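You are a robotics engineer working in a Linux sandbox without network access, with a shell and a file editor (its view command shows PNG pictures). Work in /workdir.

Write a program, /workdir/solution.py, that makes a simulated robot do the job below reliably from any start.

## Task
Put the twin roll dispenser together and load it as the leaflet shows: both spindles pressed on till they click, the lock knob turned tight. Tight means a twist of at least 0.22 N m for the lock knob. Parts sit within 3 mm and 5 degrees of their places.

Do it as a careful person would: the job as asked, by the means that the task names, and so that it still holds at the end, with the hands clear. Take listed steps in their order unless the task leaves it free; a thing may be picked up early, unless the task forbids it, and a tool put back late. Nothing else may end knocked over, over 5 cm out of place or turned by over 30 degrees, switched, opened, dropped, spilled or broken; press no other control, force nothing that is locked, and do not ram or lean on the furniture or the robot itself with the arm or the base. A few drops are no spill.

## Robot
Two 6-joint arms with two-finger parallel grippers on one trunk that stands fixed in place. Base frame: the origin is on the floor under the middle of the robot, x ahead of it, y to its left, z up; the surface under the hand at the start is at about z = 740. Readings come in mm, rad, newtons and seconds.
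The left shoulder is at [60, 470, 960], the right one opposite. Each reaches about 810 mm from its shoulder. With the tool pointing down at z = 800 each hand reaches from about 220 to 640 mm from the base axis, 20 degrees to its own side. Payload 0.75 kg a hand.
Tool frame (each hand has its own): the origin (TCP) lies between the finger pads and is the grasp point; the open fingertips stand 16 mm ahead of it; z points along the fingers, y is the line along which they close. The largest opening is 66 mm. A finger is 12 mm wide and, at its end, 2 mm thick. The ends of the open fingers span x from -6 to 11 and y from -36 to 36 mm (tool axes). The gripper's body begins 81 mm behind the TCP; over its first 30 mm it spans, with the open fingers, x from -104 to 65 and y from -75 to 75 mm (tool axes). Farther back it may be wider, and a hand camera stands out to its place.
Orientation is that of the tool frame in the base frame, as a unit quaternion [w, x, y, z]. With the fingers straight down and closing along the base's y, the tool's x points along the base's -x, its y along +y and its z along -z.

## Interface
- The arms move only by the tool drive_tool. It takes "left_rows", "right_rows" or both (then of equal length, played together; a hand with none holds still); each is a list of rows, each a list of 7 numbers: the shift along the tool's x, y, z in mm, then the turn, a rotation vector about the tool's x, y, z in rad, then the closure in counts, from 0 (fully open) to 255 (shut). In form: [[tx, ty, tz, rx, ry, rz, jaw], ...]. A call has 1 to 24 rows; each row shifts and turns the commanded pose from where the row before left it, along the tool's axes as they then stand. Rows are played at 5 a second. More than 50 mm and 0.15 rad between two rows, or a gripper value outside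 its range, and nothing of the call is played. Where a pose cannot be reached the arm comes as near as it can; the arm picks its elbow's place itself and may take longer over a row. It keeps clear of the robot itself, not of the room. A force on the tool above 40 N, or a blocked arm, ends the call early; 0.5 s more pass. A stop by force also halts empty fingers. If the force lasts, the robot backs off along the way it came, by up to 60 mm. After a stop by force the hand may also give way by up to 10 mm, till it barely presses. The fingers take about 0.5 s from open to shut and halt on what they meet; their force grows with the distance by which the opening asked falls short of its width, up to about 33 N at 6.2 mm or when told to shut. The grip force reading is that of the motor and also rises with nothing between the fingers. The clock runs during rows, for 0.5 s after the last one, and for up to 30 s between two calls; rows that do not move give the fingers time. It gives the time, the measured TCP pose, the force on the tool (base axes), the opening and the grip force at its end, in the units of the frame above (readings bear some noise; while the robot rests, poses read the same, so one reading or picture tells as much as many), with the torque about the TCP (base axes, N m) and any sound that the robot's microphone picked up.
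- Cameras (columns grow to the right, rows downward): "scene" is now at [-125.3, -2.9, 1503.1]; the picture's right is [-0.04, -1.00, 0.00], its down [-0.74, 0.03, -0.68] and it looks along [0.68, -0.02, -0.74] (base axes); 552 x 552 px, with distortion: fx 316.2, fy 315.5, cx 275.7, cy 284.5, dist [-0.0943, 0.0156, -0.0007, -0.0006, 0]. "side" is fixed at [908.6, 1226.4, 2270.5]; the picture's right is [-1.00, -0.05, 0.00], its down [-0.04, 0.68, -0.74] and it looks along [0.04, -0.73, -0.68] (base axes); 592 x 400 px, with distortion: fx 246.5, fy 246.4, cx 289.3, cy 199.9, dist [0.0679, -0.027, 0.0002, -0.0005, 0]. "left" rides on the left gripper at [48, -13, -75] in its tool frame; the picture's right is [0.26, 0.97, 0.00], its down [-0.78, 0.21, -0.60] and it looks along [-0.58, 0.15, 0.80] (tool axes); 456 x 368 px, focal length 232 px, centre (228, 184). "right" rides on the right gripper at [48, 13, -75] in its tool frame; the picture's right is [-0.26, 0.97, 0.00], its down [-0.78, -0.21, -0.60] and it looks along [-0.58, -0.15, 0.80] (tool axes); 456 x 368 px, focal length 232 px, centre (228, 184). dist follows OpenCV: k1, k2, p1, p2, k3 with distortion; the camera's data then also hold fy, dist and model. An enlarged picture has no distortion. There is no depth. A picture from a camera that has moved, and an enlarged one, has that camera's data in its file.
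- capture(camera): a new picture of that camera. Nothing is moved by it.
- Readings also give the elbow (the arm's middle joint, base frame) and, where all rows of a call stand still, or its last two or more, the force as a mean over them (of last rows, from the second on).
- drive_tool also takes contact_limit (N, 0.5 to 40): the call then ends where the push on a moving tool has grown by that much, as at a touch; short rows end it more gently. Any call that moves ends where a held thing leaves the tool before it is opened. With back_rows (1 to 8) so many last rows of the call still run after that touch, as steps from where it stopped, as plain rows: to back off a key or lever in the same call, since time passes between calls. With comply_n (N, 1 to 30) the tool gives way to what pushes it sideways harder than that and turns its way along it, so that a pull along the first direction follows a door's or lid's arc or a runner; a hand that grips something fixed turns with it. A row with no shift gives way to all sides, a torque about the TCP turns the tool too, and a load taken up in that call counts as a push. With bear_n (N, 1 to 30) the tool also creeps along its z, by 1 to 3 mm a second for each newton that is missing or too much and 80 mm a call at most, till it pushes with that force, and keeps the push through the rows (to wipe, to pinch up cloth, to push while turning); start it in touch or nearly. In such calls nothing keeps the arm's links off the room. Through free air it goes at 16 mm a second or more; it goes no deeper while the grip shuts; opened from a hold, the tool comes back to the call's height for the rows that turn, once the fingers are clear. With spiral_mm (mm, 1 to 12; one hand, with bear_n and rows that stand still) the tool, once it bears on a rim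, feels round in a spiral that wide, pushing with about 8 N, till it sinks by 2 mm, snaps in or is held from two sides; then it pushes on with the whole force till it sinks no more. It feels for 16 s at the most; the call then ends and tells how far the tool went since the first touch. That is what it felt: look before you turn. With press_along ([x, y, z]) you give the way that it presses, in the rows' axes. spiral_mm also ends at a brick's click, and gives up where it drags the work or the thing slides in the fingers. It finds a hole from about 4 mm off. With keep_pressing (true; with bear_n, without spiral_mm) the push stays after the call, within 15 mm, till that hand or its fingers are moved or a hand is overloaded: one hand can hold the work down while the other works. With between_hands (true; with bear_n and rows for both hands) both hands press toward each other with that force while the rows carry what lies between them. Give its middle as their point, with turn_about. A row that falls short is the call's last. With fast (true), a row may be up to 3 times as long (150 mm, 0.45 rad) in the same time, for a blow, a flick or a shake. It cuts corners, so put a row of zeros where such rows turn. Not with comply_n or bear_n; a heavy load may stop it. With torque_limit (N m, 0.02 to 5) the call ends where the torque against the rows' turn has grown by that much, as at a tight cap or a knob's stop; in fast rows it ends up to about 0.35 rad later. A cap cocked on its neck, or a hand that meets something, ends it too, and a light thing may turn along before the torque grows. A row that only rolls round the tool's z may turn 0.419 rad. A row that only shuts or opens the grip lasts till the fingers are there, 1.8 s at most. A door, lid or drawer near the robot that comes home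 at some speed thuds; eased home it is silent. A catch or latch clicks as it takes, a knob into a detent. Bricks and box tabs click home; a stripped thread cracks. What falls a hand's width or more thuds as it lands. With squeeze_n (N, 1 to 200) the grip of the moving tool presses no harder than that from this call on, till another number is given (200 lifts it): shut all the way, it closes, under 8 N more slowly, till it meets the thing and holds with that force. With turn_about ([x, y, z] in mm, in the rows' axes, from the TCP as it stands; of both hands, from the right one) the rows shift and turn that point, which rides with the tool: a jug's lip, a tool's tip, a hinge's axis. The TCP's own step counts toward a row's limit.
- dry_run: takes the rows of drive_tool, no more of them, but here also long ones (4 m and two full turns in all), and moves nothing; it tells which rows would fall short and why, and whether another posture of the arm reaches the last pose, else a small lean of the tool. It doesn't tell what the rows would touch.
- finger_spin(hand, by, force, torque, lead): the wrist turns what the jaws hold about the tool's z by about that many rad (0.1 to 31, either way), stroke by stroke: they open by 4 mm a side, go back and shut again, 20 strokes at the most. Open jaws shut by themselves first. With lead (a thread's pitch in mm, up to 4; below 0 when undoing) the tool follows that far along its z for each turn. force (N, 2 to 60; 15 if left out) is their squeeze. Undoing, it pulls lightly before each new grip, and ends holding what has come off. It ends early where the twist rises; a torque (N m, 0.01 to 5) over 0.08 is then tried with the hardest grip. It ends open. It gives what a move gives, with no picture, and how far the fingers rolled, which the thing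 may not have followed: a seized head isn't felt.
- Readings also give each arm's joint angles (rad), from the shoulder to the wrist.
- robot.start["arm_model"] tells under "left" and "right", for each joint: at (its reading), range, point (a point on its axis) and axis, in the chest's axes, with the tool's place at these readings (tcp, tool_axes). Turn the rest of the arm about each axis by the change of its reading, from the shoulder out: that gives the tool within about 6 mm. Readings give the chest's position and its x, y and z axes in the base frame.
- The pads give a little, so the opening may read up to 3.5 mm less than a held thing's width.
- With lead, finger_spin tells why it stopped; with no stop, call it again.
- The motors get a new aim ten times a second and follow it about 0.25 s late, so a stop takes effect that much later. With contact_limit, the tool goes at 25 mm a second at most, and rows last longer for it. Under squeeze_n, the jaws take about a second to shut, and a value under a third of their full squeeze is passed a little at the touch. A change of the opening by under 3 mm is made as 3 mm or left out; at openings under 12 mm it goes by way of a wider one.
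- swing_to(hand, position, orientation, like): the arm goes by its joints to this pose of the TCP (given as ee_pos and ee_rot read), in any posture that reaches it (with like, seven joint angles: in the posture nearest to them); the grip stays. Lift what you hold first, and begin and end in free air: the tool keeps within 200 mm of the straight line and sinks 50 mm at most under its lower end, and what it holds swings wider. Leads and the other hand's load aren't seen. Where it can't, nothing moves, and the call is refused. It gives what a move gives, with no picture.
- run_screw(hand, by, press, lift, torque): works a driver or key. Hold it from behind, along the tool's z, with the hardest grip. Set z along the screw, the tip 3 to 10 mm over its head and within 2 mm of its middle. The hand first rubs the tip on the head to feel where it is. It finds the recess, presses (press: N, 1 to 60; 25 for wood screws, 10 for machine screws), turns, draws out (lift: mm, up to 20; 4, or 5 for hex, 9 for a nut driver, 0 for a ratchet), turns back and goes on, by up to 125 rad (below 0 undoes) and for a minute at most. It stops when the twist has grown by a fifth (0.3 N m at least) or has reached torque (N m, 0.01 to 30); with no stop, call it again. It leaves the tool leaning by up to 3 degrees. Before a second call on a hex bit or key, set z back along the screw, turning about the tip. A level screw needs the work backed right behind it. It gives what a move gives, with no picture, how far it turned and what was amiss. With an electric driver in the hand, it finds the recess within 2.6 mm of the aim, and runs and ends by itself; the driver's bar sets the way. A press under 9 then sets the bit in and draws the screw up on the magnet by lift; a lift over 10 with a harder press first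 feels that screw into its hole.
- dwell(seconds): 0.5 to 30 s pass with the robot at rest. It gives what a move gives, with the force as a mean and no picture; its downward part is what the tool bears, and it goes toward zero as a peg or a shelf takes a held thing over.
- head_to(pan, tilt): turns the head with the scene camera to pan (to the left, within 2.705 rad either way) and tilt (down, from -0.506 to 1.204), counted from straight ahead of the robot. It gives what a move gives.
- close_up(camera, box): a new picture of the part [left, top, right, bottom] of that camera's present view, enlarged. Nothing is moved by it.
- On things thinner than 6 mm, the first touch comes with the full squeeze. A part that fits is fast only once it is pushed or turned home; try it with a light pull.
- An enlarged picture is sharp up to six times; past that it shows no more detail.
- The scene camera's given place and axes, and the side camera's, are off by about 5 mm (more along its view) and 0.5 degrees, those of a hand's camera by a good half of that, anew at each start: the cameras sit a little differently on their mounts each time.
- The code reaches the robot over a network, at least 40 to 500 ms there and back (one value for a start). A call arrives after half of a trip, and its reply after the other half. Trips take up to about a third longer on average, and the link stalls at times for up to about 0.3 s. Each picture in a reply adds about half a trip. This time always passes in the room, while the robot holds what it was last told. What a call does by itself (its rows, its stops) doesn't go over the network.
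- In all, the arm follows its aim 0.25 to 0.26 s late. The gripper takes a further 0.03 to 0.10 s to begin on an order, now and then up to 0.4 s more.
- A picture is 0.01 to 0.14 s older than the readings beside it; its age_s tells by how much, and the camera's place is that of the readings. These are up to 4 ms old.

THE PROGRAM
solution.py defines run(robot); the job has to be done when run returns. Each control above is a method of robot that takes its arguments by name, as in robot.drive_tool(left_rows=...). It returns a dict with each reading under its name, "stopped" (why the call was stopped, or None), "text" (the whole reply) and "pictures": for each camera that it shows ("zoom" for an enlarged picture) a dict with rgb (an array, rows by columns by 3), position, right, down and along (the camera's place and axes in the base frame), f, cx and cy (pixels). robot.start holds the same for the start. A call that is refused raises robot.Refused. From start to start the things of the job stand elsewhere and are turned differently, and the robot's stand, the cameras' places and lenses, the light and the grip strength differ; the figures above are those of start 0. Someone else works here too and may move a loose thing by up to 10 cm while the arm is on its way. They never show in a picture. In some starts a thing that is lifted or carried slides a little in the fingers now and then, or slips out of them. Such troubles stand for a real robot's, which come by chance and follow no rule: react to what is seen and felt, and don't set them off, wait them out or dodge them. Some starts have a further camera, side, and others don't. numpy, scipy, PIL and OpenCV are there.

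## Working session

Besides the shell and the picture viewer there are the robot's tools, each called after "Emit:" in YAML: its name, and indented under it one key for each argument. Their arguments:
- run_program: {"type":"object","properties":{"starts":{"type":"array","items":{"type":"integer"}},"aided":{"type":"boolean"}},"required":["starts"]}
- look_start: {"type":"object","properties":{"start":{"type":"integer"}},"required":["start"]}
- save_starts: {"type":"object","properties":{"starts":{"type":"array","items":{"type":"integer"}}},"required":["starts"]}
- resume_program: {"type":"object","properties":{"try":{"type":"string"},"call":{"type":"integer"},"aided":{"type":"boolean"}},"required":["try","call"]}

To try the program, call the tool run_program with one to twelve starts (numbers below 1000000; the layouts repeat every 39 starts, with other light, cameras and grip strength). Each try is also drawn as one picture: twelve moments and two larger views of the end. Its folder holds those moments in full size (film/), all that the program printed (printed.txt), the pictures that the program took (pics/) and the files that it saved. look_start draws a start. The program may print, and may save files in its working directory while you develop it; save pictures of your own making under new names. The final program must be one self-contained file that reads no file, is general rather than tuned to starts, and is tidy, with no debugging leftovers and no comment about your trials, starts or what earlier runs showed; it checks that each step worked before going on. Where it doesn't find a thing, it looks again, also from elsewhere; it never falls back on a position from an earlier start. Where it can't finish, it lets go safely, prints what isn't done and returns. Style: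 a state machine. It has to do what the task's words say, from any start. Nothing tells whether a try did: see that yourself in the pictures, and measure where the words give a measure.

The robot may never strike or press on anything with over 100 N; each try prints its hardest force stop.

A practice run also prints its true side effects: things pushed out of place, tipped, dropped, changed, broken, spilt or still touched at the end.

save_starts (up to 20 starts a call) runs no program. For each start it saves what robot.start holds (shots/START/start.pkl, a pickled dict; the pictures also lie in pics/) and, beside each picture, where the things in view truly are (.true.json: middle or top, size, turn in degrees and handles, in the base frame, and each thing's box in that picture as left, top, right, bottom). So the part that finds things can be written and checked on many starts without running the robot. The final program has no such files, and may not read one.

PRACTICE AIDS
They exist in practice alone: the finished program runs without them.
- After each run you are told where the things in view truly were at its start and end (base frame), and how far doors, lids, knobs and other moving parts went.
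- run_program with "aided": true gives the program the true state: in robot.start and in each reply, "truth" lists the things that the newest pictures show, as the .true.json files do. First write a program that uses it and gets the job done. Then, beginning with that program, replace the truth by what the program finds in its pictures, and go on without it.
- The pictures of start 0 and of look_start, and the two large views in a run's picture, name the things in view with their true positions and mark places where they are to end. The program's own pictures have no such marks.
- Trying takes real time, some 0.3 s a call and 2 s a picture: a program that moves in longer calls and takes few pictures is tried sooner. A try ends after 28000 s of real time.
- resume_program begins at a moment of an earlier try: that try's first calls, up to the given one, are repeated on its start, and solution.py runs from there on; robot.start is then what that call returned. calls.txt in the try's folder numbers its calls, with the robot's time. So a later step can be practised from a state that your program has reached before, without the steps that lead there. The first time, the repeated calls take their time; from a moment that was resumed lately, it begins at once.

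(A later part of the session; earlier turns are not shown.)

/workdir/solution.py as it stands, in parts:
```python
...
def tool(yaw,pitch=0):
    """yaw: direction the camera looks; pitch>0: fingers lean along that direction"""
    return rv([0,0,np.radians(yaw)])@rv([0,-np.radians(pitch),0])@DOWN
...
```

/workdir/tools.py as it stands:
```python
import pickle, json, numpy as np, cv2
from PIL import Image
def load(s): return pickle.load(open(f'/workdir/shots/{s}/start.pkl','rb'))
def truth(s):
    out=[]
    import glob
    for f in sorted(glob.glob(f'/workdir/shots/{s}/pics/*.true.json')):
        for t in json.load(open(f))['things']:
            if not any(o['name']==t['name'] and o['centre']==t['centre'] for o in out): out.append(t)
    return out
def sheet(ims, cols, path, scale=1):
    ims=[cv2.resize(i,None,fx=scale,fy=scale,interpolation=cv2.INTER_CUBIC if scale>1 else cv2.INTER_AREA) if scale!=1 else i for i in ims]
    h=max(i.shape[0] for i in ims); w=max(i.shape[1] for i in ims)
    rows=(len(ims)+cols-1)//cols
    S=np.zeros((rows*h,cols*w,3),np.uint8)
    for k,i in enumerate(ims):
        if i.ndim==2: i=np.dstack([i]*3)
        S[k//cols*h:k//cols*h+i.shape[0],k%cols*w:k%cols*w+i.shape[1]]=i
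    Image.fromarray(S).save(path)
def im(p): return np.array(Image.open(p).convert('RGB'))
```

View /workdir/tmp/a.png

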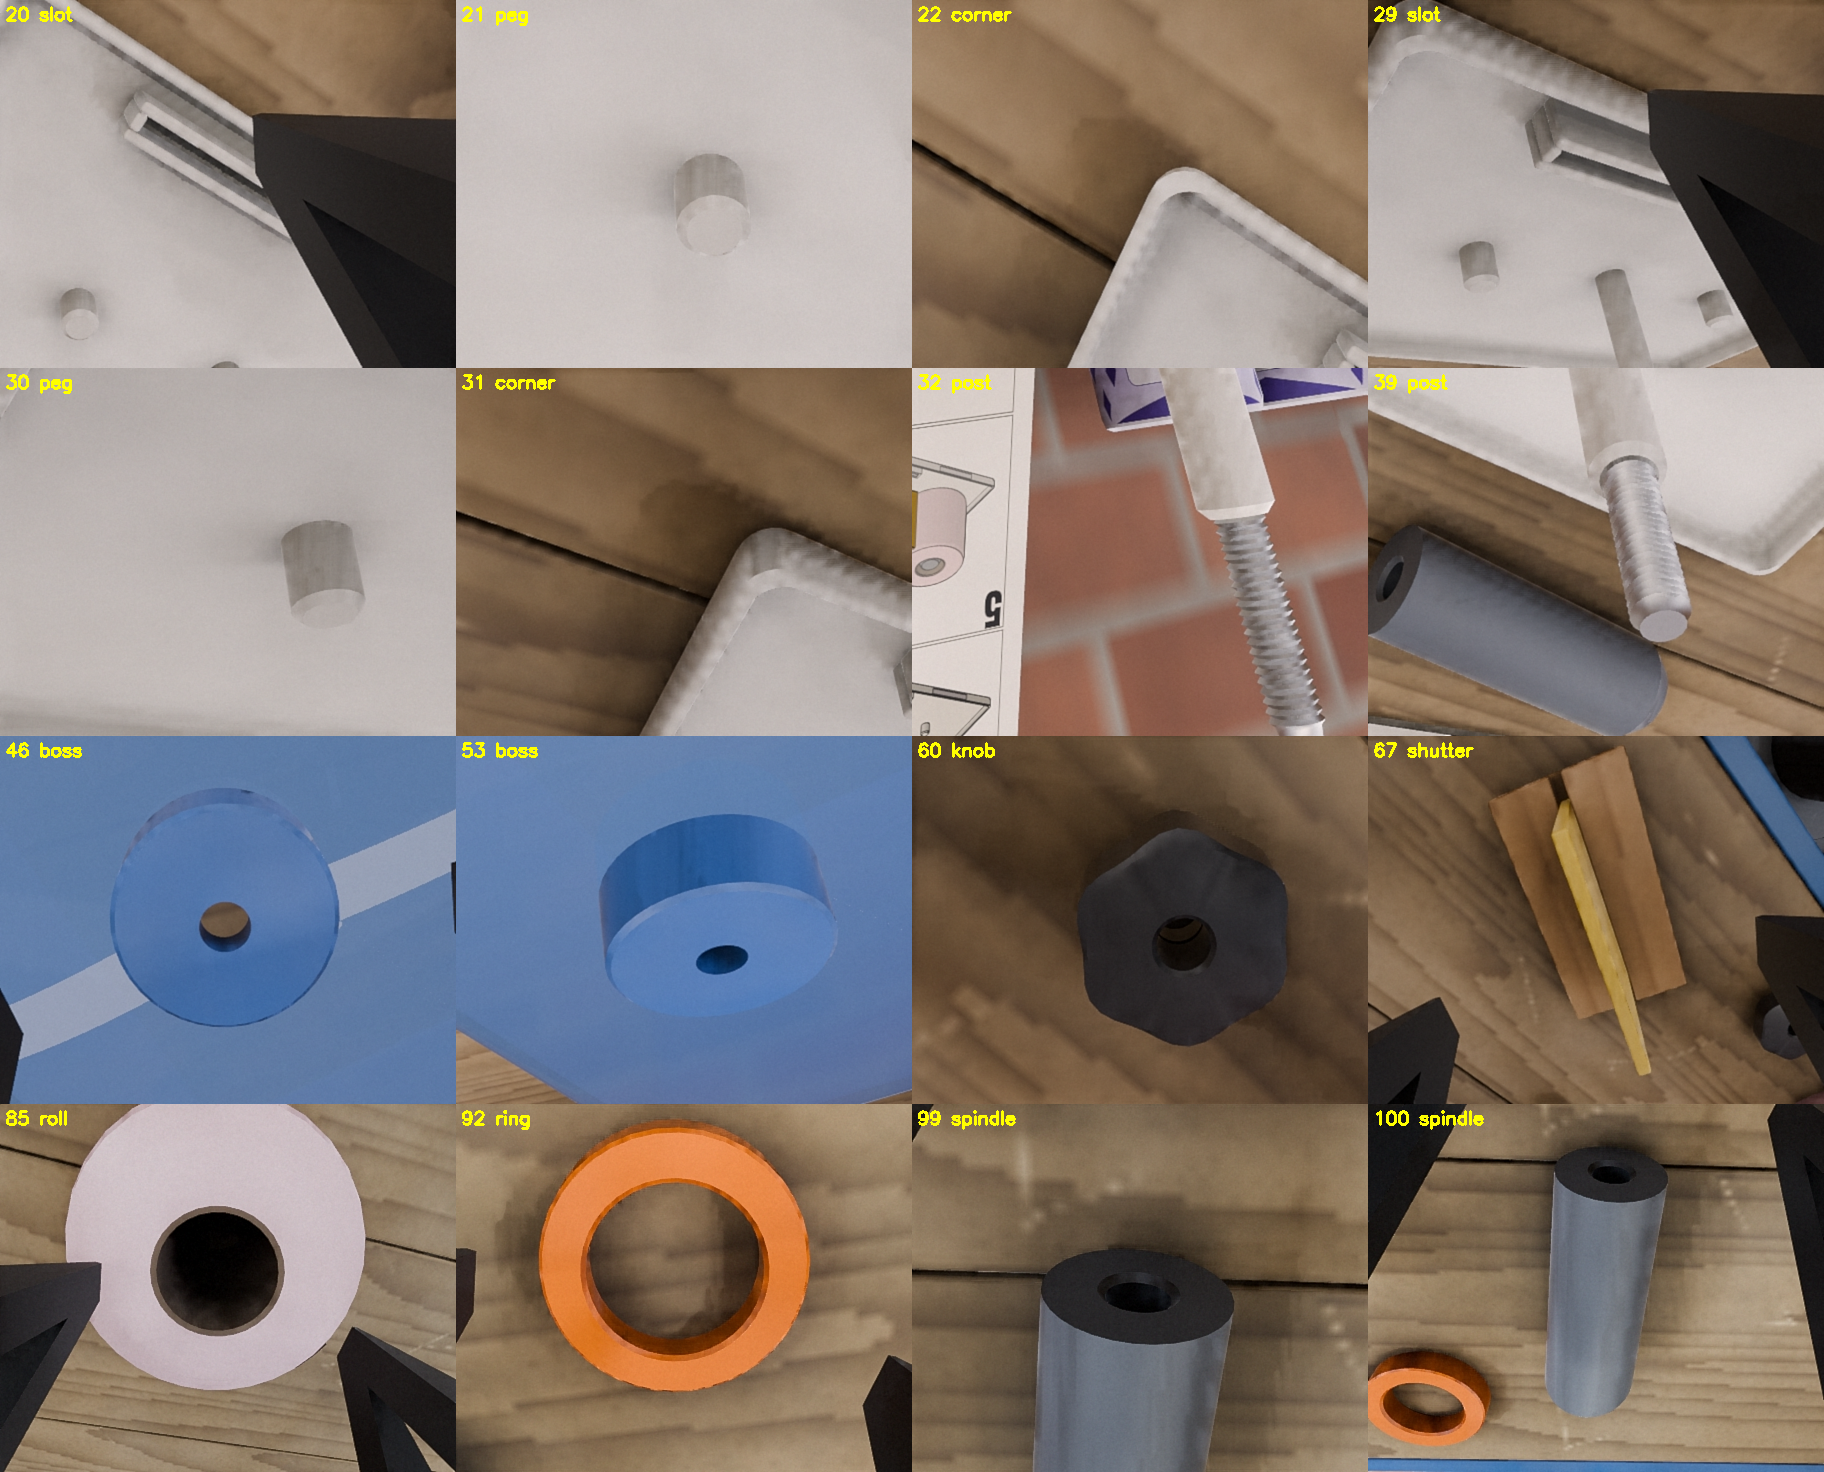

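View /workdir/tmp/b.png

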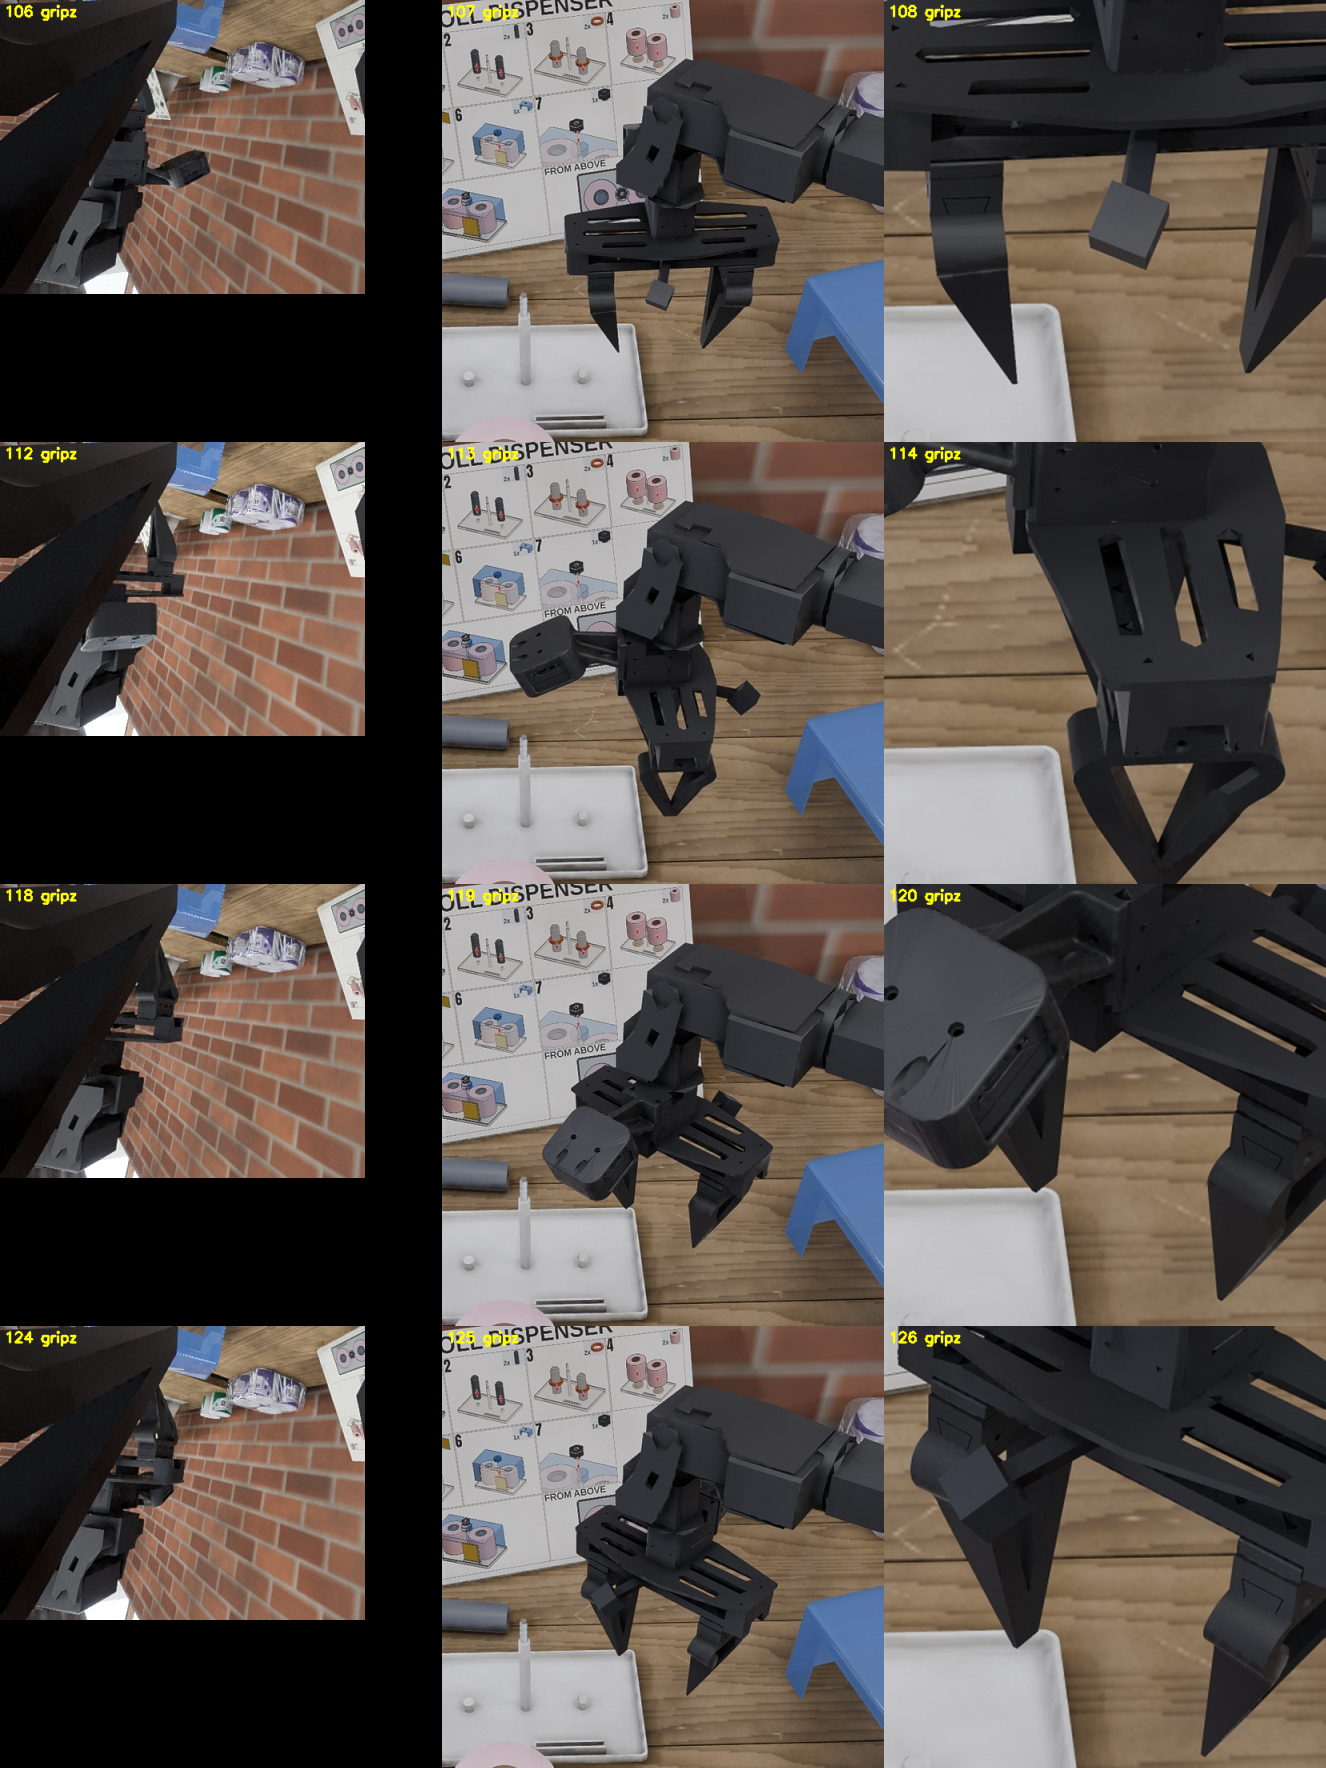

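```bash
cd /workdir; mkdir -p src
cat > src/10_base.py <<'E'
"""Put the twin roll dispenser together and load it as its leaflet shows.

The program is a state machine (see Job). It calibrates the cameras and the
arms on the grain of the bench, finds the parts, carries the back plate to a
spot within good reach and then fits the spindles, brake rings, rolls, shutter,
cover and lock knob. Every step is checked before the next one begins.

Lengths are in mm and angles in rad. A pose is a 4 x 4 matrix in the base frame.
"""
import itertools
from dataclasses import dataclass, field

import cv2
import numpy as np
from scipy.optimize import least_squares
from scipy.spatial import ConvexHull
from scipy.spatial.transform import Rotation

TABLE = 740.0
DEG = np.pi / 180
X, Y, Z = 0, 1, 2


# ----------------------------------------------------------------- geometry

def turn(axis, angle):
    """Pose(s) turned about a coordinate axis."""
    angle = np.asarray(angle, float)
    pose = np.zeros(angle.shape + (4, 4))
    i, j = (axis + 1) % 3, (axis + 2) % 3
    pose[..., axis, axis] = pose[..., 3, 3] = 1
    pose[..., i, i] = pose[..., j, j] = np.cos(angle)
    pose[..., j, i] = np.sin(angle)
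    pose[..., i, j] = -np.sin(angle)
    return pose


def shift(x=0.0, y=0.0, z=0.0):
    """Pose(s) shifted without a turn."""
    offset = np.stack(np.broadcast_arrays(x, y, z), -1)
    pose = np.broadcast_to(np.eye(4), offset.shape[:-1] + (4, 4)).copy()
    pose[..., :3, 3] = offset
    return pose


def make_pose(rotation, position):
    pose = np.eye(4)
    pose[:3, :3], pose[:3, 3] = rotation, position
    return pose


def nudge(step):
    """Pose from a shift and a rotation vector."""
    return make_pose(cv2.Rodrigues(np.asarray(step[3:], float))[0], step[:3])


def as_step(pose):
    """Shift and rotation vector of a pose."""
    return np.r_[pose[:3, 3], Rotation.from_matrix(pose[:3, :3]).as_rotvec()]


def inverse(pose):
    return np.linalg.inv(pose)


def carry(pose, points):
    """Points (n, 3) taken along by pose(s)."""
    return points @ np.swapaxes(pose[..., :3, :3], -1, -2) + pose[..., None, :3, 3]


def length(vectors):
    return np.linalg.norm(vectors, axis=-1)


def unit(vectors):
    return vectors / np.maximum(length(vectors), 1e-9)[..., None]


def heading(pose):
    return np.arctan2(pose[..., 1, 0], pose[..., 0, 0])


def lean(pose):
    """Angle between a pose's z axis and the vertical."""
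    return np.arccos(np.clip(pose[..., 2, 2], -1, 1))


def wrap(angle):
    return (angle + np.pi) % (2 * np.pi) - np.pi


def pointing(yaw, pitch=0.0, roll=0.0):
    """Tool attitude: fingers down, leaning by pitch toward yaw, rolled about themselves."""
    return turn(Z, yaw) @ turn(Y, np.pi - np.asarray(pitch)) @ turn(Z, roll)


# --------------------------------------------------------------- kinematics

SIDES = {"left": -1.0, "right": 1.0}
UPPER_ARM = (59.55, 300.0)
FOREARM = 300.0
HAND = 199.7
JOINT_LOW = np.array([-1.5, -1.2, 0.42, -1.45, 0.26, -2.85])
JOINT_HIGH = np.array([1.5, 1.17, 2.75, 1.45, 2.10, 2.85])


def shoulder(side):
    return np.array([60.0, -470.0 * SIDES[side], 960.0])


def link_poses(side, q):
    """Poses of the six links, each at its joint, and of the tool."""
    q, sign = np.asarray(q, float), SIDES[side]
    waist = shift(*shoulder(side)) @ turn(Z, sign * q[..., 0])
    upper = waist @ turn(Y, q[..., 1])
    elbow = upper @ shift(UPPER_ARM[0], 0, UPPER_ARM[1]) @ turn(Y, q[..., 2])
    fore = elbow @ shift(z=FOREARM) @ turn(Z, sign * q[..., 3])
    wrist = fore @ turn(Y, q[..., 4])
    hand = wrist @ turn(Z, sign * q[..., 5])
    return waist, upper, elbow, fore, wrist, hand, hand @ shift(z=HAND)


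def tool_pose(side, q):
    return link_poses(side, q)[-1]


def joints_for(side, pose):
    """Elbow-up joint angles for tool pose(s); nan where the arm is too short."""
    sign = SIDES[side]
    wrist = pose[..., :3, 3] - HAND * pose[..., :3, 2] - shoulder(side)
    azimuth = np.arctan2(wrist[..., 1], wrist[..., 0])
    radius = length(wrist[..., :2])
    upper, crook = np.hypot(*UPPER_ARM), np.arctan2(*UPPER_ARM)
    cosine = (length(wrist) ** 2 - upper ** 2 - FOREARM ** 2) / (2 * upper * FOREARM)
    bend = np.arccos(np.where(abs(cosine) <= 1, cosine, np.nan))
    q1 = (np.arctan2(radius, wrist[..., 2]) - crook
          - np.arctan2(FOREARM * np.sin(bend), upper + FOREARM * np.cos(bend)))
    rest = turn(Y, -(q1 + bend + crook)) @ turn(Z, -azimuth) @ pose
    return np.stack([sign * azimuth, q1, bend + crook,
                     sign * np.arctan2(rest[..., 1, 2], rest[..., 0, 2]),
                     np.arccos(np.clip(rest[..., 2, 2], -1, 1)),
                     sign * np.arctan2(rest[..., 2, 1], -rest[..., 2, 0])], -1)


def within_limits(q):
    return ((q >= JOINT_LOW) & (q <= JOINT_HIGH)).all(-1)


def jacobian(side, q):
    """Shift and turn of the tool (base axes) for each joint's turn."""
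    *links, tool = link_poses(side, q)
    columns = []
    for link, axis in zip(links, (Z, Y, Y, Z, Y, Z)):
        direction = link[:3, axis] * (SIDES[side] if axis == Z else 1)
        columns.append(np.r_[np.cross(direction, tool[:3, 3] - link[:3, 3]), direction])
    return np.array(columns).T
E
cat > src/20_view.py <<'E'


# -------------------------------------------------------------------- views

def picture_pose(picture):
    """The camera's pose as the robot gives it: x right, y down, z along the view."""
    u, _, v = np.linalg.svd(np.array([picture["right"], picture["down"], picture["along"]]).T)
    return make_pose(u @ v, picture["position"])


class View:
    """An undistorted picture together with its camera's pose."""

    def __init__(self, camera, picture, pose):
        self.camera, self.pose = camera, pose
        self.rgb = np.ascontiguousarray(picture["rgb"][..., :3])
        self.f = picture["f"]
        self.centre = np.array([picture["cx"], picture["cy"]]) - 0.5
        self.size = np.array(self.rgb.shape[1::-1])

    @property
    def eye(self):
        return self.pose[:3, 3]

    def local(self, points):
        return (points - self.eye) @ self.pose[:3, :3]

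    def project(self, points):
        local = self.local(points)
        return self.f * local[..., :2] / np.maximum(local[..., 2:], 1e-3) + self.centre

    def shows(self, pixels, border=0):
        return ((pixels >= border) & (pixels <= self.size - 1 - border)).all(-1)

    def rays(self, pixels):
        flat = (pixels - self.centre) / self.f
        return np.concatenate([flat, np.ones_like(flat[..., :1])], -1) @ self.pose[:3, :3].T


def hit_level(eye, rays, height):
    return eye + rays * (height - eye[2]) / rays[..., 2:]


class BenchMap:
    """The bench top seen from above at 1 mm a pixel; rows run along x, columns along y."""

    ORIGIN = np.array([150.0, -800.0])
    SHAPE = (720, 1600)
    PATCH = 18

    def __init__(self, views):
        self.rgb = np.zeros(self.SHAPE + (3,), np.uint8)
        self.seen = np.zeros(self.SHAPE, bool)
        grain, wood = np.zeros(self.SHAPE, np.float32), np.zeros(self.SHAPE, bool)
        for view in views:
            rgb, seen = self.flatten(view)
            new = seen & ~self.seen
            view_grain, view_wood = self.grain_of(rgb, seen)
            self.rgb[new], grain[new], wood[new] = rgb[new], view_grain[new], view_wood[new]
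            self.seen |= seen
        self.grain, self.wood = grain, wood

    @classmethod
    def flatten(cls, view):
        """A view thrown onto the bench top, and where it reaches."""
        lens = np.array([[view.f, 0, view.centre[0]], [0, view.f, view.centre[1]], [0, 0, 1]])
        corner = np.r_[cls.ORIGIN, TABLE] - view.eye
        warp = lens @ view.pose[:3, :3].T @ np.c_[[0, 1, 0], [1, 0, 0], corner]
        size, flags = cls.SHAPE[::-1], cv2.WARP_INVERSE_MAP
        rgb = cv2.warpPerspective(view.rgb, warp, size, flags=flags | cv2.INTER_LINEAR)
        inner = np.pad(np.ones(view.size[::-1] - 6, np.uint8), 3)
        seen = cv2.warpPerspective(inner, warp, size, flags=flags | cv2.INTER_NEAREST) > 0
        rows, columns = np.ogrid[:cls.SHAPE[0], :cls.SHAPE[1]]
        return rgb, seen & (warp[2, 0] * columns + warp[2, 1] * rows + warp[2, 2] > 0)

    @staticmethod
    def grain_of(rgb, seen):
        """Fine brightness pattern of the bare wood, and where bare wood shows."""
        hsv = cv2.cvtColor(cv2.blur(rgb, (3, 3)), cv2.COLOR_RGB2HSV)
        wood = cv2.inRange(hsv, (9, 45, 35), (28, 185, 255)) & seen.astype(np.uint8)
        square = np.ones((5, 5), np.uint8)
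        wood = cv2.erode(cv2.morphologyEx(wood, cv2.MORPH_CLOSE, square), square)
        weight = wood.astype(np.float32)
        level = np.log(rgb.sum(2, dtype=np.float32) + 10) * weight
        fine, coarse = (cv2.GaussianBlur(level, (0, 0), s) / (cv2.GaussianBlur(weight, (0, 0), s) + 1e-6)
                        for s in (1.0, 4.0))
        return (fine - coarse) * weight, wood > 0

    def match(self, view, reach):
        """Pixels of a view and the bench points that they show, found by the grain."""
        grain, wood = self.grain_of(*self.flatten(view))
        half, edge = self.PATCH, self.PATCH + reach
        whole = cv2.blur(wood.astype(np.float32), (2 * half + 1,) * 2) > 0.95
        spots = np.argwhere(whole[edge:-edge:12, edge:-edge:12]) * 12 + edge
        ground = np.c_[spots + self.ORIGIN, np.full(len(spots), TABLE)]
        spots = spots[length(ground - view.eye) < 2.0 * (view.eye[2] - TABLE)]
        shown, found = [], []
        for row, column in spots[::len(spots) // 160 + 1]:
            score = cv2.matchTemplate(
                self.grain[row - edge:row + edge + 1, column - edge:column + edge + 1],
                grain[row - half:row + half + 1, column - half:column + half + 1], cv2.TM_CCOEFF_NORMED)
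            i, j = np.unravel_index(score.argmax(), score.shape)
            if score[i, j] > 0.6 and 0 < min(i, j) and max(i, j) < 2 * reach:
                offset = [i + peak_offset(*score[i - 1:i + 2, j]), j + peak_offset(*score[i, j - 1:j + 2])]
                shown.append([row, column])
                found.append(np.add([row, column], offset) - reach)
        if len(shown) < 15:
            return None
        shown, found = np.array(shown, float), np.array(found)
        _, agree = cv2.findHomography(shown, found, cv2.RANSAC, 1.0 + reach / 20)
        if agree is None or agree.sum() < 15:
            return None
        shown, found = (np.c_[p + self.ORIGIN, np.full(len(p), TABLE)][agree.ravel() > 0]
                        for p in (shown, found))
        return view.project(shown), found

    def locate(self, view):
        """Correct a view's pose by the grain; gives the matches, or None."""
        matches = None
        for reach in (48, 6, 3):
            matches = self.match(view, reach)
            if matches is None:
                return None
            start = view.pose

            def misses(step):
                view.pose = start @ nudge(step)
                return (view.project(matches[1]) - matches[0]).ravel()

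            misses(least_squares(misses, np.zeros(6), loss="soft_l1", f_scale=0.3,
                                 x_scale=[1, 1, 1, 0.005, 0.005, 0.005]).x)
        return matches


def peak_offset(before, top, after):
    """Where a parabola through three samples peaks, from the middle one."""
    return 0.5 * (before - after) / np.minimum(before - 2 * top + after, -1e-9)
E
cat > an4.py <<'E'
exec(open('src/10_base.py').read()); exec(open('src/20_view.py').read())
import pickle,sys,time,os
np.set_printoptions(precision=2,suppress=True,linewidth=200)
def data(run):
    fn=f'tmp/m_{run}.pkl'
    if os.path.exists(fn): return pickle.load(open(fn,'rb'))
    L=pickle.load(open(f'runs/{run}/log.pkl','rb')); t0=time.time()
    V=[View('scene',r['pictures']['zoom'],picture_pose(r['pictures']['zoom'])) for t,r,_,_ in L if t=='tile']
    M=BenchMap(V); D=[]; print('map',time.time()-t0)
    for t,r,cmd,last in L:
        if t in SIDES:
            pic=r['pictures'][t]; v=View(t,pic,picture_pose(pic)); m=M.locate(v)
            if m is not None: D.append((t,np.array(last[t+'_joint angles'])[[0,1,3,4,5,6]],picture_pose(pic),(m[0]-v.centre)/v.f,m[1]))
    print(len(D),time.time()-t0); pickle.dump((V[0].pose,D),open(fn,'wb')); return V[0].pose,D
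def fkx(h,q,e):
    s=SIDES[h]
    T=shift(*(shoulder(h)+e[:3]))@nudge([0,0,0,e[3]/300,e[4]/300,0])@turn(Z,s*q[0])@turn(X,e[8]/300)@turn(Y,q[1])@shift(59.55,e[12],300+e[5])@turn(X,e[9]/300)@turn(Y,q[2])@shift(z=300+e[6])@turn(Z,s*q[3])@turn(X,e[10]/300)@turn(Y,q[4])@turn(X,e[11]/300)@turn(Z,s*q[5])@shift(z=HAND)
    return T
def grav(h,q):
    Lk=link_poses(h,q); g=np.array([0,0,-9.81e-3]); P=[l[:3,3] for l in Lk]; J=jacobian(h,q)[3:].T; R=Lk[-1]
    bodies=[(1,0.8,P[0]*.3+P[2]*.7),(2,.6,(P[2]+P[3])/2),(5,.9,P[3]+R[:3,2]*90-R[:3,0]*12)]
    return np.array([sum(m*np.cross(c-P[j],g)@J[j] for k,m,c in bodies if k>=j) for j in range(6)])
def solve(S,D,opts):
    pre=[(inverse(tool_pose(h,q))@C,grav(h,q)) for h,q,C,u,P in D]
    def cam(x,i):
        h,q,C,u,P=D[i]; y=x[7:45] if h=='left' else x[45:83]; e=np.zeros(13)
        if 'base' in opts: e[:5]=y[12:17]*2
        if 'len' in opts: e[5:7]=y[17:19]*2
        if 'skew' in opts: e[8:13]=y[20:25]*2
        dq=y[:6]*.025
        if 'flex' in opts: dq=dq+y[25:31]*.005*pre[i][1]
        if 'play' in opts: dq=dq+y[31:37]*.003*np.tanh(pre[i][1]/.03)
        return fkx(h,q+dq,e)@pre[i][0]@nudge(np.r_[y[6:9]*2.5,y[9:12]*.004]),1+(y[37]*.01 if 'f' in opts else 0)
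    def res(x,out=False):
        St=S@nudge(np.r_[x[:3]*5,x[3:6]*.008]); o=[];E=[]
        for i,(h,q,C,u,P) in enumerate(D):
            T,k=cam(x,i); loc=carry(inverse(S),P[::3]); loc[:,:2]*=1+(x[6]*.01 if 'sf' in opts else 0)
            Pt=hit_level(St[:3,3],loc@St[:3,:3].T,TABLE)
            g=lambda T:(lambda W:((k*W[:,:2]/W[:,2:]-u[::3])*232).ravel())(carry(inverse(T),Pt))
            o.append(g(T))
            if out and len(P)>60:
                r=least_squares(lambda z:g(T@nudge(z)),np.zeros(6),x_scale=[1,1,1,.005,.005,.005]); T2=T@nudge(r.x); m=inverse(pre[i][0]); A,B=T@m,T2@m
                E.append([*(B-A)[:3,3],*(as_step(B@inverse(A))[3:]/DEG),r.fun.std()])
        return np.array(E) if out else np.concatenate(o+[x*1.0])
    r=least_squares(res,np.zeros(83),max_nfev=6); return r,res(r.x,True)
if __name__=='__main__':
  for run in sys.argv[1:]:
    S,D=data(run)
    for opts in ([],['f','sf'],['base'],['len'],['skew'],['flex'],['play']):
        r,E=solve(S,D,opts); print(run,opts,r.fun[:-83].std().round(3),E[:,:6].std(0),E[:,6].mean().round(3))
E
time python3 an4.py 005_start10 005_start0
```

```text
map 0.5836164951324463
52 14.02502965927124
005_start10 [] 0.279 [0.65 0.44 0.52 0.1  0.14 0.04] 0.129
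005_start10 ['f', 'sf'] 0.277 [0.69 0.43 0.56 0.1  0.15 0.04] 0.13
005_start10 ['base'] 0.171 [0.35 0.23 0.26 0.05 0.08 0.02] 0.129
005_start10 ['len'] 0.223 [0.46 0.45 0.41 0.1  0.1  0.04] 0.131
005_start10 ['skew'] 0.261 [0.52 0.41 0.51 0.09 0.11 0.04] 0.129
005_start10 ['flex'] 0.221 [0.56 0.47 0.41 0.09 0.12 0.03] 0.13
005_start10 ['play'] 0.271 [0.66 0.47 0.52 0.1  0.15 0.04] 0.129
map 0.5327486991882324
52 14.006509780883789
005_start0 [] 0.256 [0.37 0.47 0.45 0.09 0.08 0.04] 0.155
005_start0 ['f', 'sf'] 0.252 [0.42 0.45 0.46 0.08 0.09 0.04] 0.156
005_start0 ['base'] 0.179 [0.24 0.29 0.24 0.05 0.06 0.04] 0.148
005_start0 ['len'] 0.251 [0.35 0.46 0.48 0.08 0.08 0.05] 0.157
005_start0 ['skew'] 0.231 [0.32 0.33 0.43 0.06 0.06 0.04] 0.152
005_start0 ['flex'] 0.242 [0.38 0.48 0.47 0.09 0.09 0.05] 0.159
005_start0 ['play'] 0.251 [0.37 0.48 0.46 0.08 0.09 0.05] 0.158
real	1m20.856s
user	1m29.533s
sys	0m1.840s
```

```bash
cd /workdir; cat > an5.py <<'E'
from an4 import *
for run in ('005_start10','005_start18','005_start0'):
    S,D=data(run)
    for opts in (['base'],['base','len'],['base','flex'],['base','skew'],['base','f','sf']):
        r,E=solve(S,D,opts); print(run,opts,r.fun[:-83].std().round(3),E[:,:6].std(0),E[:,6].mean().round(3))
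        for y in (r.x[7:45],r.x[45:]):
            if len(opts)==1: print('    base',y[12:15]*2,y[15:17]*2/300/DEG,'cam',y[6:9]*2.5)
            elif opts[1]=='flex': print('    flex',y[25:31]*.005/DEG)
E
time python3 an5.py
```

```text
005_start10 ['base'] 0.171 [0.35 0.23 0.26 0.05 0.08 0.02] 0.129
    base [-0.99 -0.98 -0.53] [-0.01  0.59] cam [-1.98  2.14  2.22]
    base [ 0.42  1.35 -1.59] [-0.12  0.06] cam [-0.42  1.55 -0.34]
005_start10 ['base', 'len'] 0.17 [0.34 0.23 0.26 0.05 0.08 0.02] 0.129
005_start10 ['base', 'flex'] 0.17 [0.35 0.23 0.27 0.05 0.08 0.02] 0.129
    flex [ 0.   -0.    0.    0.06  0.01 -0.03]
    flex [ 0.   -0.   -0.05  0.03  0.05 -0.04]
005_start10 ['base', 'skew'] 0.168 [0.34 0.22 0.25 0.04 0.08 0.02] 0.129
005_start10 ['base', 'f', 'sf'] 0.171 [0.35 0.23 0.26 0.05 0.08 0.02] 0.129
map 0.5426678657531738
52 13.644413948059082
005_start18 ['base'] 0.177 [0.27 0.29 0.26 0.05 0.06 0.02] 0.136
    base [-0.36  0.87  0.31] [-0.1   0.26] cam [ 0.61 -2.18  3.49]
    base [-0.32 -0.99 -0.48] [0.06 0.45] cam [-0.19 -2.54 -1.91]
005_start18 ['base', 'len'] 0.176 [0.27 0.3  0.25 0.05 0.06 0.02] 0.136
005_start18 ['base', 'flex'] 0.175 [0.28 0.29 0.26 0.06 0.06 0.02] 0.136
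    flex [ 0.    0.   -0.04 -0.09  0.03  0.01]
    flex [ 0.    0.01  0.02 -0.02  0.01 -0.05]
005_start18 ['base', 'skew'] 0.171 [0.26 0.28 0.27 0.05 0.05 0.02] 0.136
005_start18 ['base', 'f', 'sf'] 0.177 [0.27 0.29 0.27 0.05 0.06 0.02] 0.136
005_start0 ['base'] 0.179 [0.24 0.29 0.24 0.05 0.06 0.04] 0.148
    base [-0.28  0.08  0.4 ] [ 0.16 -0.05] cam [1.06 1.58 3.34]
    base [ 0.74 -0.45 -1.16] [0.33 0.01] cam [-0.59  2.26  2.22]
005_start0 ['base', 'len'] 0.178 [0.25 0.28 0.23 0.04 0.06 0.04] 0.148
005_start0 ['base', 'flex'] 0.178 [0.23 0.3  0.24 0.05 0.06 0.04] 0.148
    flex [-0.   -0.01 -0.08 -0.06  0.   -0.  ]
    flex [ 0.    0.   -0.04 -0.04  0.02 -0.  ]
005_start0 ['base', 'skew'] 0.177 [0.23 0.29 0.24 0.05 0.06 0.03] 0.148
005_start0 ['base', 'f', 'sf'] 0.179 [0.23 0.3  0.24 0.05 0.06 0.03] 0.148
real	1m12.519s
user	1m21.941s
sys	0m0.859s
```

```bash
cd /workdir; cat > src/25_calib.py <<'E'


# -------------------------------------------------------------- calibration

class Calibration:
    """How far the cameras and the arms truly are from where they are read.

    The scene camera has a pose error. Each arm has a mount error, an offset in
    each joint and a pose error of its camera. All of them are fitted to the
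    bench grain as the hand cameras see it from several postures.
    """

    SCENE_SPREAD = np.array([4, 4, 6, 0.008, 0.008, 0.008])
    ARM_SPREAD = np.array([1.5, 1.5, 1.5, 0.006, 0.006, 1e-4,
                           0.02, 0.015, 0.015, 0.04, 0.04, 0.04,
                           2.5, 2.5, 2.5, 0.004, 0.004, 0.004])

    def __init__(self):
        self.sightings = []
        self.adopt(np.zeros(42))

    def adopt(self, values):
        self.values = values
        self.scene = nudge(values[:6] * self.SCENE_SPREAD)
        self.mount, self.offsets, self.camera = {}, {}, {}
        for side, part in zip(SIDES, values[6:].reshape(2, -1) * self.ARM_SPREAD):
            place = shift(*shoulder(side))
            self.mount[side] = place @ nudge(part[:6]) @ inverse(place)
            self.offsets[side] = part[6:12]
            self.camera[side] = nudge(part[12:])

    def tool(self, side, q):
        """True tool pose(s) at read joint angles."""
        return self.mount[side] @ tool_pose(side, q + self.offsets[side])

    def joints(self, side, pose):
        """Joint readings at which the tool truly has this pose."""
        return joints_for(side, inverse(self.mount[side]) @ pose) - self.offsets[side]

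    def camera_pose(self, camera, given, q=None):
        """True pose of a camera whose pose is given as read."""
        if camera == "scene":
            return given @ self.scene
        return self.tool(camera, q) @ inverse(tool_pose(camera, q)) @ given @ self.camera[camera]

    def add(self, view, given, q, matches, scene_pose):
        """Note the grain matches of a hand view against a map drawn from scene_pose."""
        pixels, points = (m[::len(m) // 50 + 1] for m in matches)
        self.sightings.append((view.camera, q, inverse(tool_pose(view.camera, q)) @ given,
                               (pixels - view.centre) / view.f, carry(inverse(scene_pose), points)))

    def solve(self, scene_given):
        """Fit all errors to the sightings; gives what is left of them, in pixels."""
        def misses(values):
            self.adopt(values)
            scene = self.camera_pose("scene", scene_given)
            out = [values]
            for side, q, on_tool, flat, rays in self.sightings:
                points = hit_level(scene[:3, 3], rays @ scene[:3, :3].T, TABLE)
                local = carry(inverse(self.tool(side, q) @ on_tool @ self.camera[side]), points)
                out.append(((local[:, :2] / local[:, 2:] - flat) * 500).ravel())
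            return np.concatenate(out)

        fit = least_squares(misses, self.values, max_nfev=5)
        fit = least_squares(misses, fit.x, loss="soft_l1", f_scale=2.0, max_nfev=4)
        return np.median(abs(misses(fit.x)[42:])) / 2
E
cat > build.py <<'E'
import glob,sys
src=''.join(open(f).read() for f in sorted(glob.glob('/workdir/src/*.py')))
if __name__=='__main__':
    extra=''.join('\n\n'+open(f).read() for f in sys.argv[1:])
    open('/workdir/solution.py','w').write(src+extra)
E
cat > an6.py <<'E'
import build; exec(build.src)
import pickle,time
from tools import sheet
np.set_printoptions(precision=2,suppress=True,linewidth=200)
def calib(run,n=99):
    S,D=pickle.load(open(f'tmp/m_{run}.pkl','rb')); C=Calibration()
    for side in SIDES:
        for h,q,G,u,P in [d for d in D if d[0]==side][:n]:
            k=len(u)//50+1; C.sightings.append((h,q,inverse(tool_pose(h,q))@G,u[::k],carry(inverse(S),P[::k])))
    t=time.time(); r=C.solve(S); return C,r,time.time()-t
def views(run,C):
    L=pickle.load(open(f'runs/{run}/log.pkl','rb')); out={}; cam='scene'
    for i,(t,r,cmd,last) in enumerate(L):
        for k,pic in r.get('pictures',{}).items():
            if k!='zoom': cam=k
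            c='scene' if pic['position'][2]>1400 else cam
            q=None if c=='scene' else np.array(last[c+'_joint angles'])[[0,1,3,4,5,6]]
            v=View(c,pic,C.camera_pose(c,picture_pose(pic),q)); v.tag=t; v.last=last; out[i]=v
    return out
if __name__=='__main__':
  for run in ('005_start10','005_start18','005_start0'):
    C,r,t=calib(run); print(r,t)
    for n in (5,8,12):
        c,r,t=calib(run,n)
        e=[as_step(inverse(C.tool(h,q))@c.tool(h,q)) for h,q,*_ in C.sightings]; print(' ',n,round(t,1),np.sqrt(np.mean(np.square(e),0))*[1,1,1,57,57,57],[as_step(inverse(C.camera[h])@c.camera[h])[:3] for h in SIDES],as_step(inverse(C.scene)@c.scene)[:3])
  pickle.dump(C.values,open('tmp/c0.pkl','wb'))
E
python3 an6.py
cat > an7.py <<'E'
from an6 import *
C=Calibration(); C.adopt(pickle.load(open('tmp/c0.pkl','rb'))); V=views('006_start0',C)
def rect(v,origin,a,b,ra,rb,s=6,label=''):
    A,B=np.meshgrid(np.arange(ra[0],ra[1],1/s),np.arange(rb[1],rb[0],-1/s)); P=np.array(origin,float)+A[...,None]*a+B[...,None]*b
    u=v.project(P).astype(np.float32); o=cv2.remap(v.rgb,u[...,0],u[...,1],cv2.INTER_CUBIC)
    g=o.astype(float); lo,hi=np.percentile(g[g.sum(2)>0],[1,99.5]); o=np.clip((g-lo)/(hi-lo)*255,0,255).astype(np.uint8)
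    for k in range(int(np.ceil(ra[0])),int(ra[1])):
        x=int((k-ra[0])*s); cv2.line(o,(x,0),(x,4+6*(k%5==0)),(255,0,0))
        if k%10==0: cv2.putText(o,str(k),(x-8,22),0,.4,(255,0,0)); o[::6,x]=(255,0,0)
    for k in range(int(np.ceil(rb[0]))+1,int(rb[1])):
        y=int((rb[1]-k)*s); cv2.line(o,(0,y),(4+6*(k%5==0),y),(255,0,0))
        if k%10==0: cv2.putText(o,str(k),(12,y+4),0,.4,(255,0,0)); o[y,::6]=(255,0,0)
    cv2.putText(o,label,(40,o.shape[0]-6),0,.5,(0,160,0),2); return o
def side(v,c,ra,rb,s,label):
    d=np.r_[np.array(c[:2])-v.eye[:2],0]; d=unit(d); return rect(v,[c[0],c[1],740],np.array([d[1],-d[0],0]),np.array([0,0,1]),ra,rb,s,label)
def tri(obs):
    A=0;b=0
    for i,u in obs:
        d=unit(V[i].rays(np.array(u,float))); M=np.eye(3)-np.outer(d,d); A=A+M; b=b+M@V[i].eye
    P=np.linalg.solve(A,b); return P,[length(V[i].project(P)-u).round(1) for i,u in obs]
if __name__=='__main__':
    ex,ey=np.array([0,-1,0]),np.array([1,0,0])
    for n,o in dict(peg=[(21,(257,226)),(30,(415,238)),(20,(80,324)),(29,(112,282))],slotin=[(20,(140,119)),(29,(192,152))],corner=[(22,(272,180)),(31,(316,208))],boss=[(46,(225,191)),(53,(266,224))]).items(): print(n,tri(o))
    print(V[46].size)
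    sheet([side(V[32],[480,0],(-20,20),(95,148),10,'post'),rect(V[21],[480,0,759],ex,ey,(45,85),(-20,20),10,'peg759'),rect(V[22],[480,0,752],ex,ey,(95,135),(-85,-45),10,'corner752'),rect(V[20],[480,0,757],ex,ey,(55,95),(-80,-40),10,'slot757'),
      rect(V[46],[426,-402,871],ex,ey,(-25,25),(-25,25),8,'boss871'),rect(V[60],[284,-88,762],ex,ey,(-25,25),(-25,25),8,'knob762'),rect(V[85],[431,402,838],ex,ey,(-33,33),(-33,33),6,'roll838'),rect(V[92],[300,306,750],ex,ey,(-33,33),(-33,33),6,'ring750')],4,'tmp/a.png')
E
python3 an7.py
```

```text
0.09530258680118167 1.5111124515533447
  5 0.3 [0.17 0.15 0.58 0.03 0.04 0.04] [array([-0.2 ,  0.25, -0.74]), array([-0.03,  0.06, -0.11])] [-0.23  0.12 -0.1 ]
  8 0.5 [0.17 0.17 0.24 0.03 0.04 0.05] [array([-0.03,  0.26, -0.39]), array([-0.09,  0.17, -0.18])] [-0.35  0.04 -0.45]
  12 0.7 [0.1  0.08 0.19 0.01 0.01 0.03] [array([-0.  ,  0.24, -0.29]), array([-0.02, -0.03,  0.09])] [-0.02 -0.1  -0.14]
0.10026516918198482 1.5472321510314941
  5 0.3 [0.55 0.47 0.27 0.04 0.05 0.05] [array([ 0.36, -0.15, -0.28]), array([-0.04, -0.35,  0.12])] [ 0.72 -0.05 -0.59]
  8 0.5 [0.13 0.17 0.38 0.01 0.01 0.02] [array([ 0.38, -0.04,  0.4 ]), array([-0.19, -0.14, -0.06])] [-0.14  0.17 -0.13]
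  12 0.8 [0.07 0.07 0.16 0.02 0.02 0.01] [array([-0.04,  0.07,  0.13]), array([-0.19, -0.03, -0.04])] [0.14 0.17 0.23]
0.09674893240614428 1.5324902534484863
  5 0.3 [0.75 0.62 0.86 0.05 0.04 0.09] [array([ 0.37, -0.22,  0.15]), array([-0.08, -0.13,  0.27])] [ 0.27 -0.7  -1.66]
  8 0.5 [0.2  0.22 0.19 0.03 0.03 0.04] [array([ 0.12,  0.38, -0.2 ]), array([-0.07,  0.12, -0.01])] [-0.2  -0.59 -0.95]
  12 0.8 [0.19 0.17 0.12 0.01 0.02 0.03] [array([ 0.18,  0.18, -0.2 ]), array([-0.1 ,  0.1 , -0.09])] [-0.05 -0.4  -0.59]
peg (array([471.16, -64.78, 760.13]), [np.float64(19.1), np.float64(62.2), np.float64(8.9), np.float64(13.8)])
slotin (array([412.95, -84.66, 757.82]), [np.float64(1.4), np.float64(1.6)])
corner (array([ 401.62, -125.59,  753.34]), [np.float64(3.9), np.float64(4.0)])
boss (array([ 418.42, -403.4 ,  871.06]), [np.float64(0.1), np.float64(0.1)])
[456 368]
```

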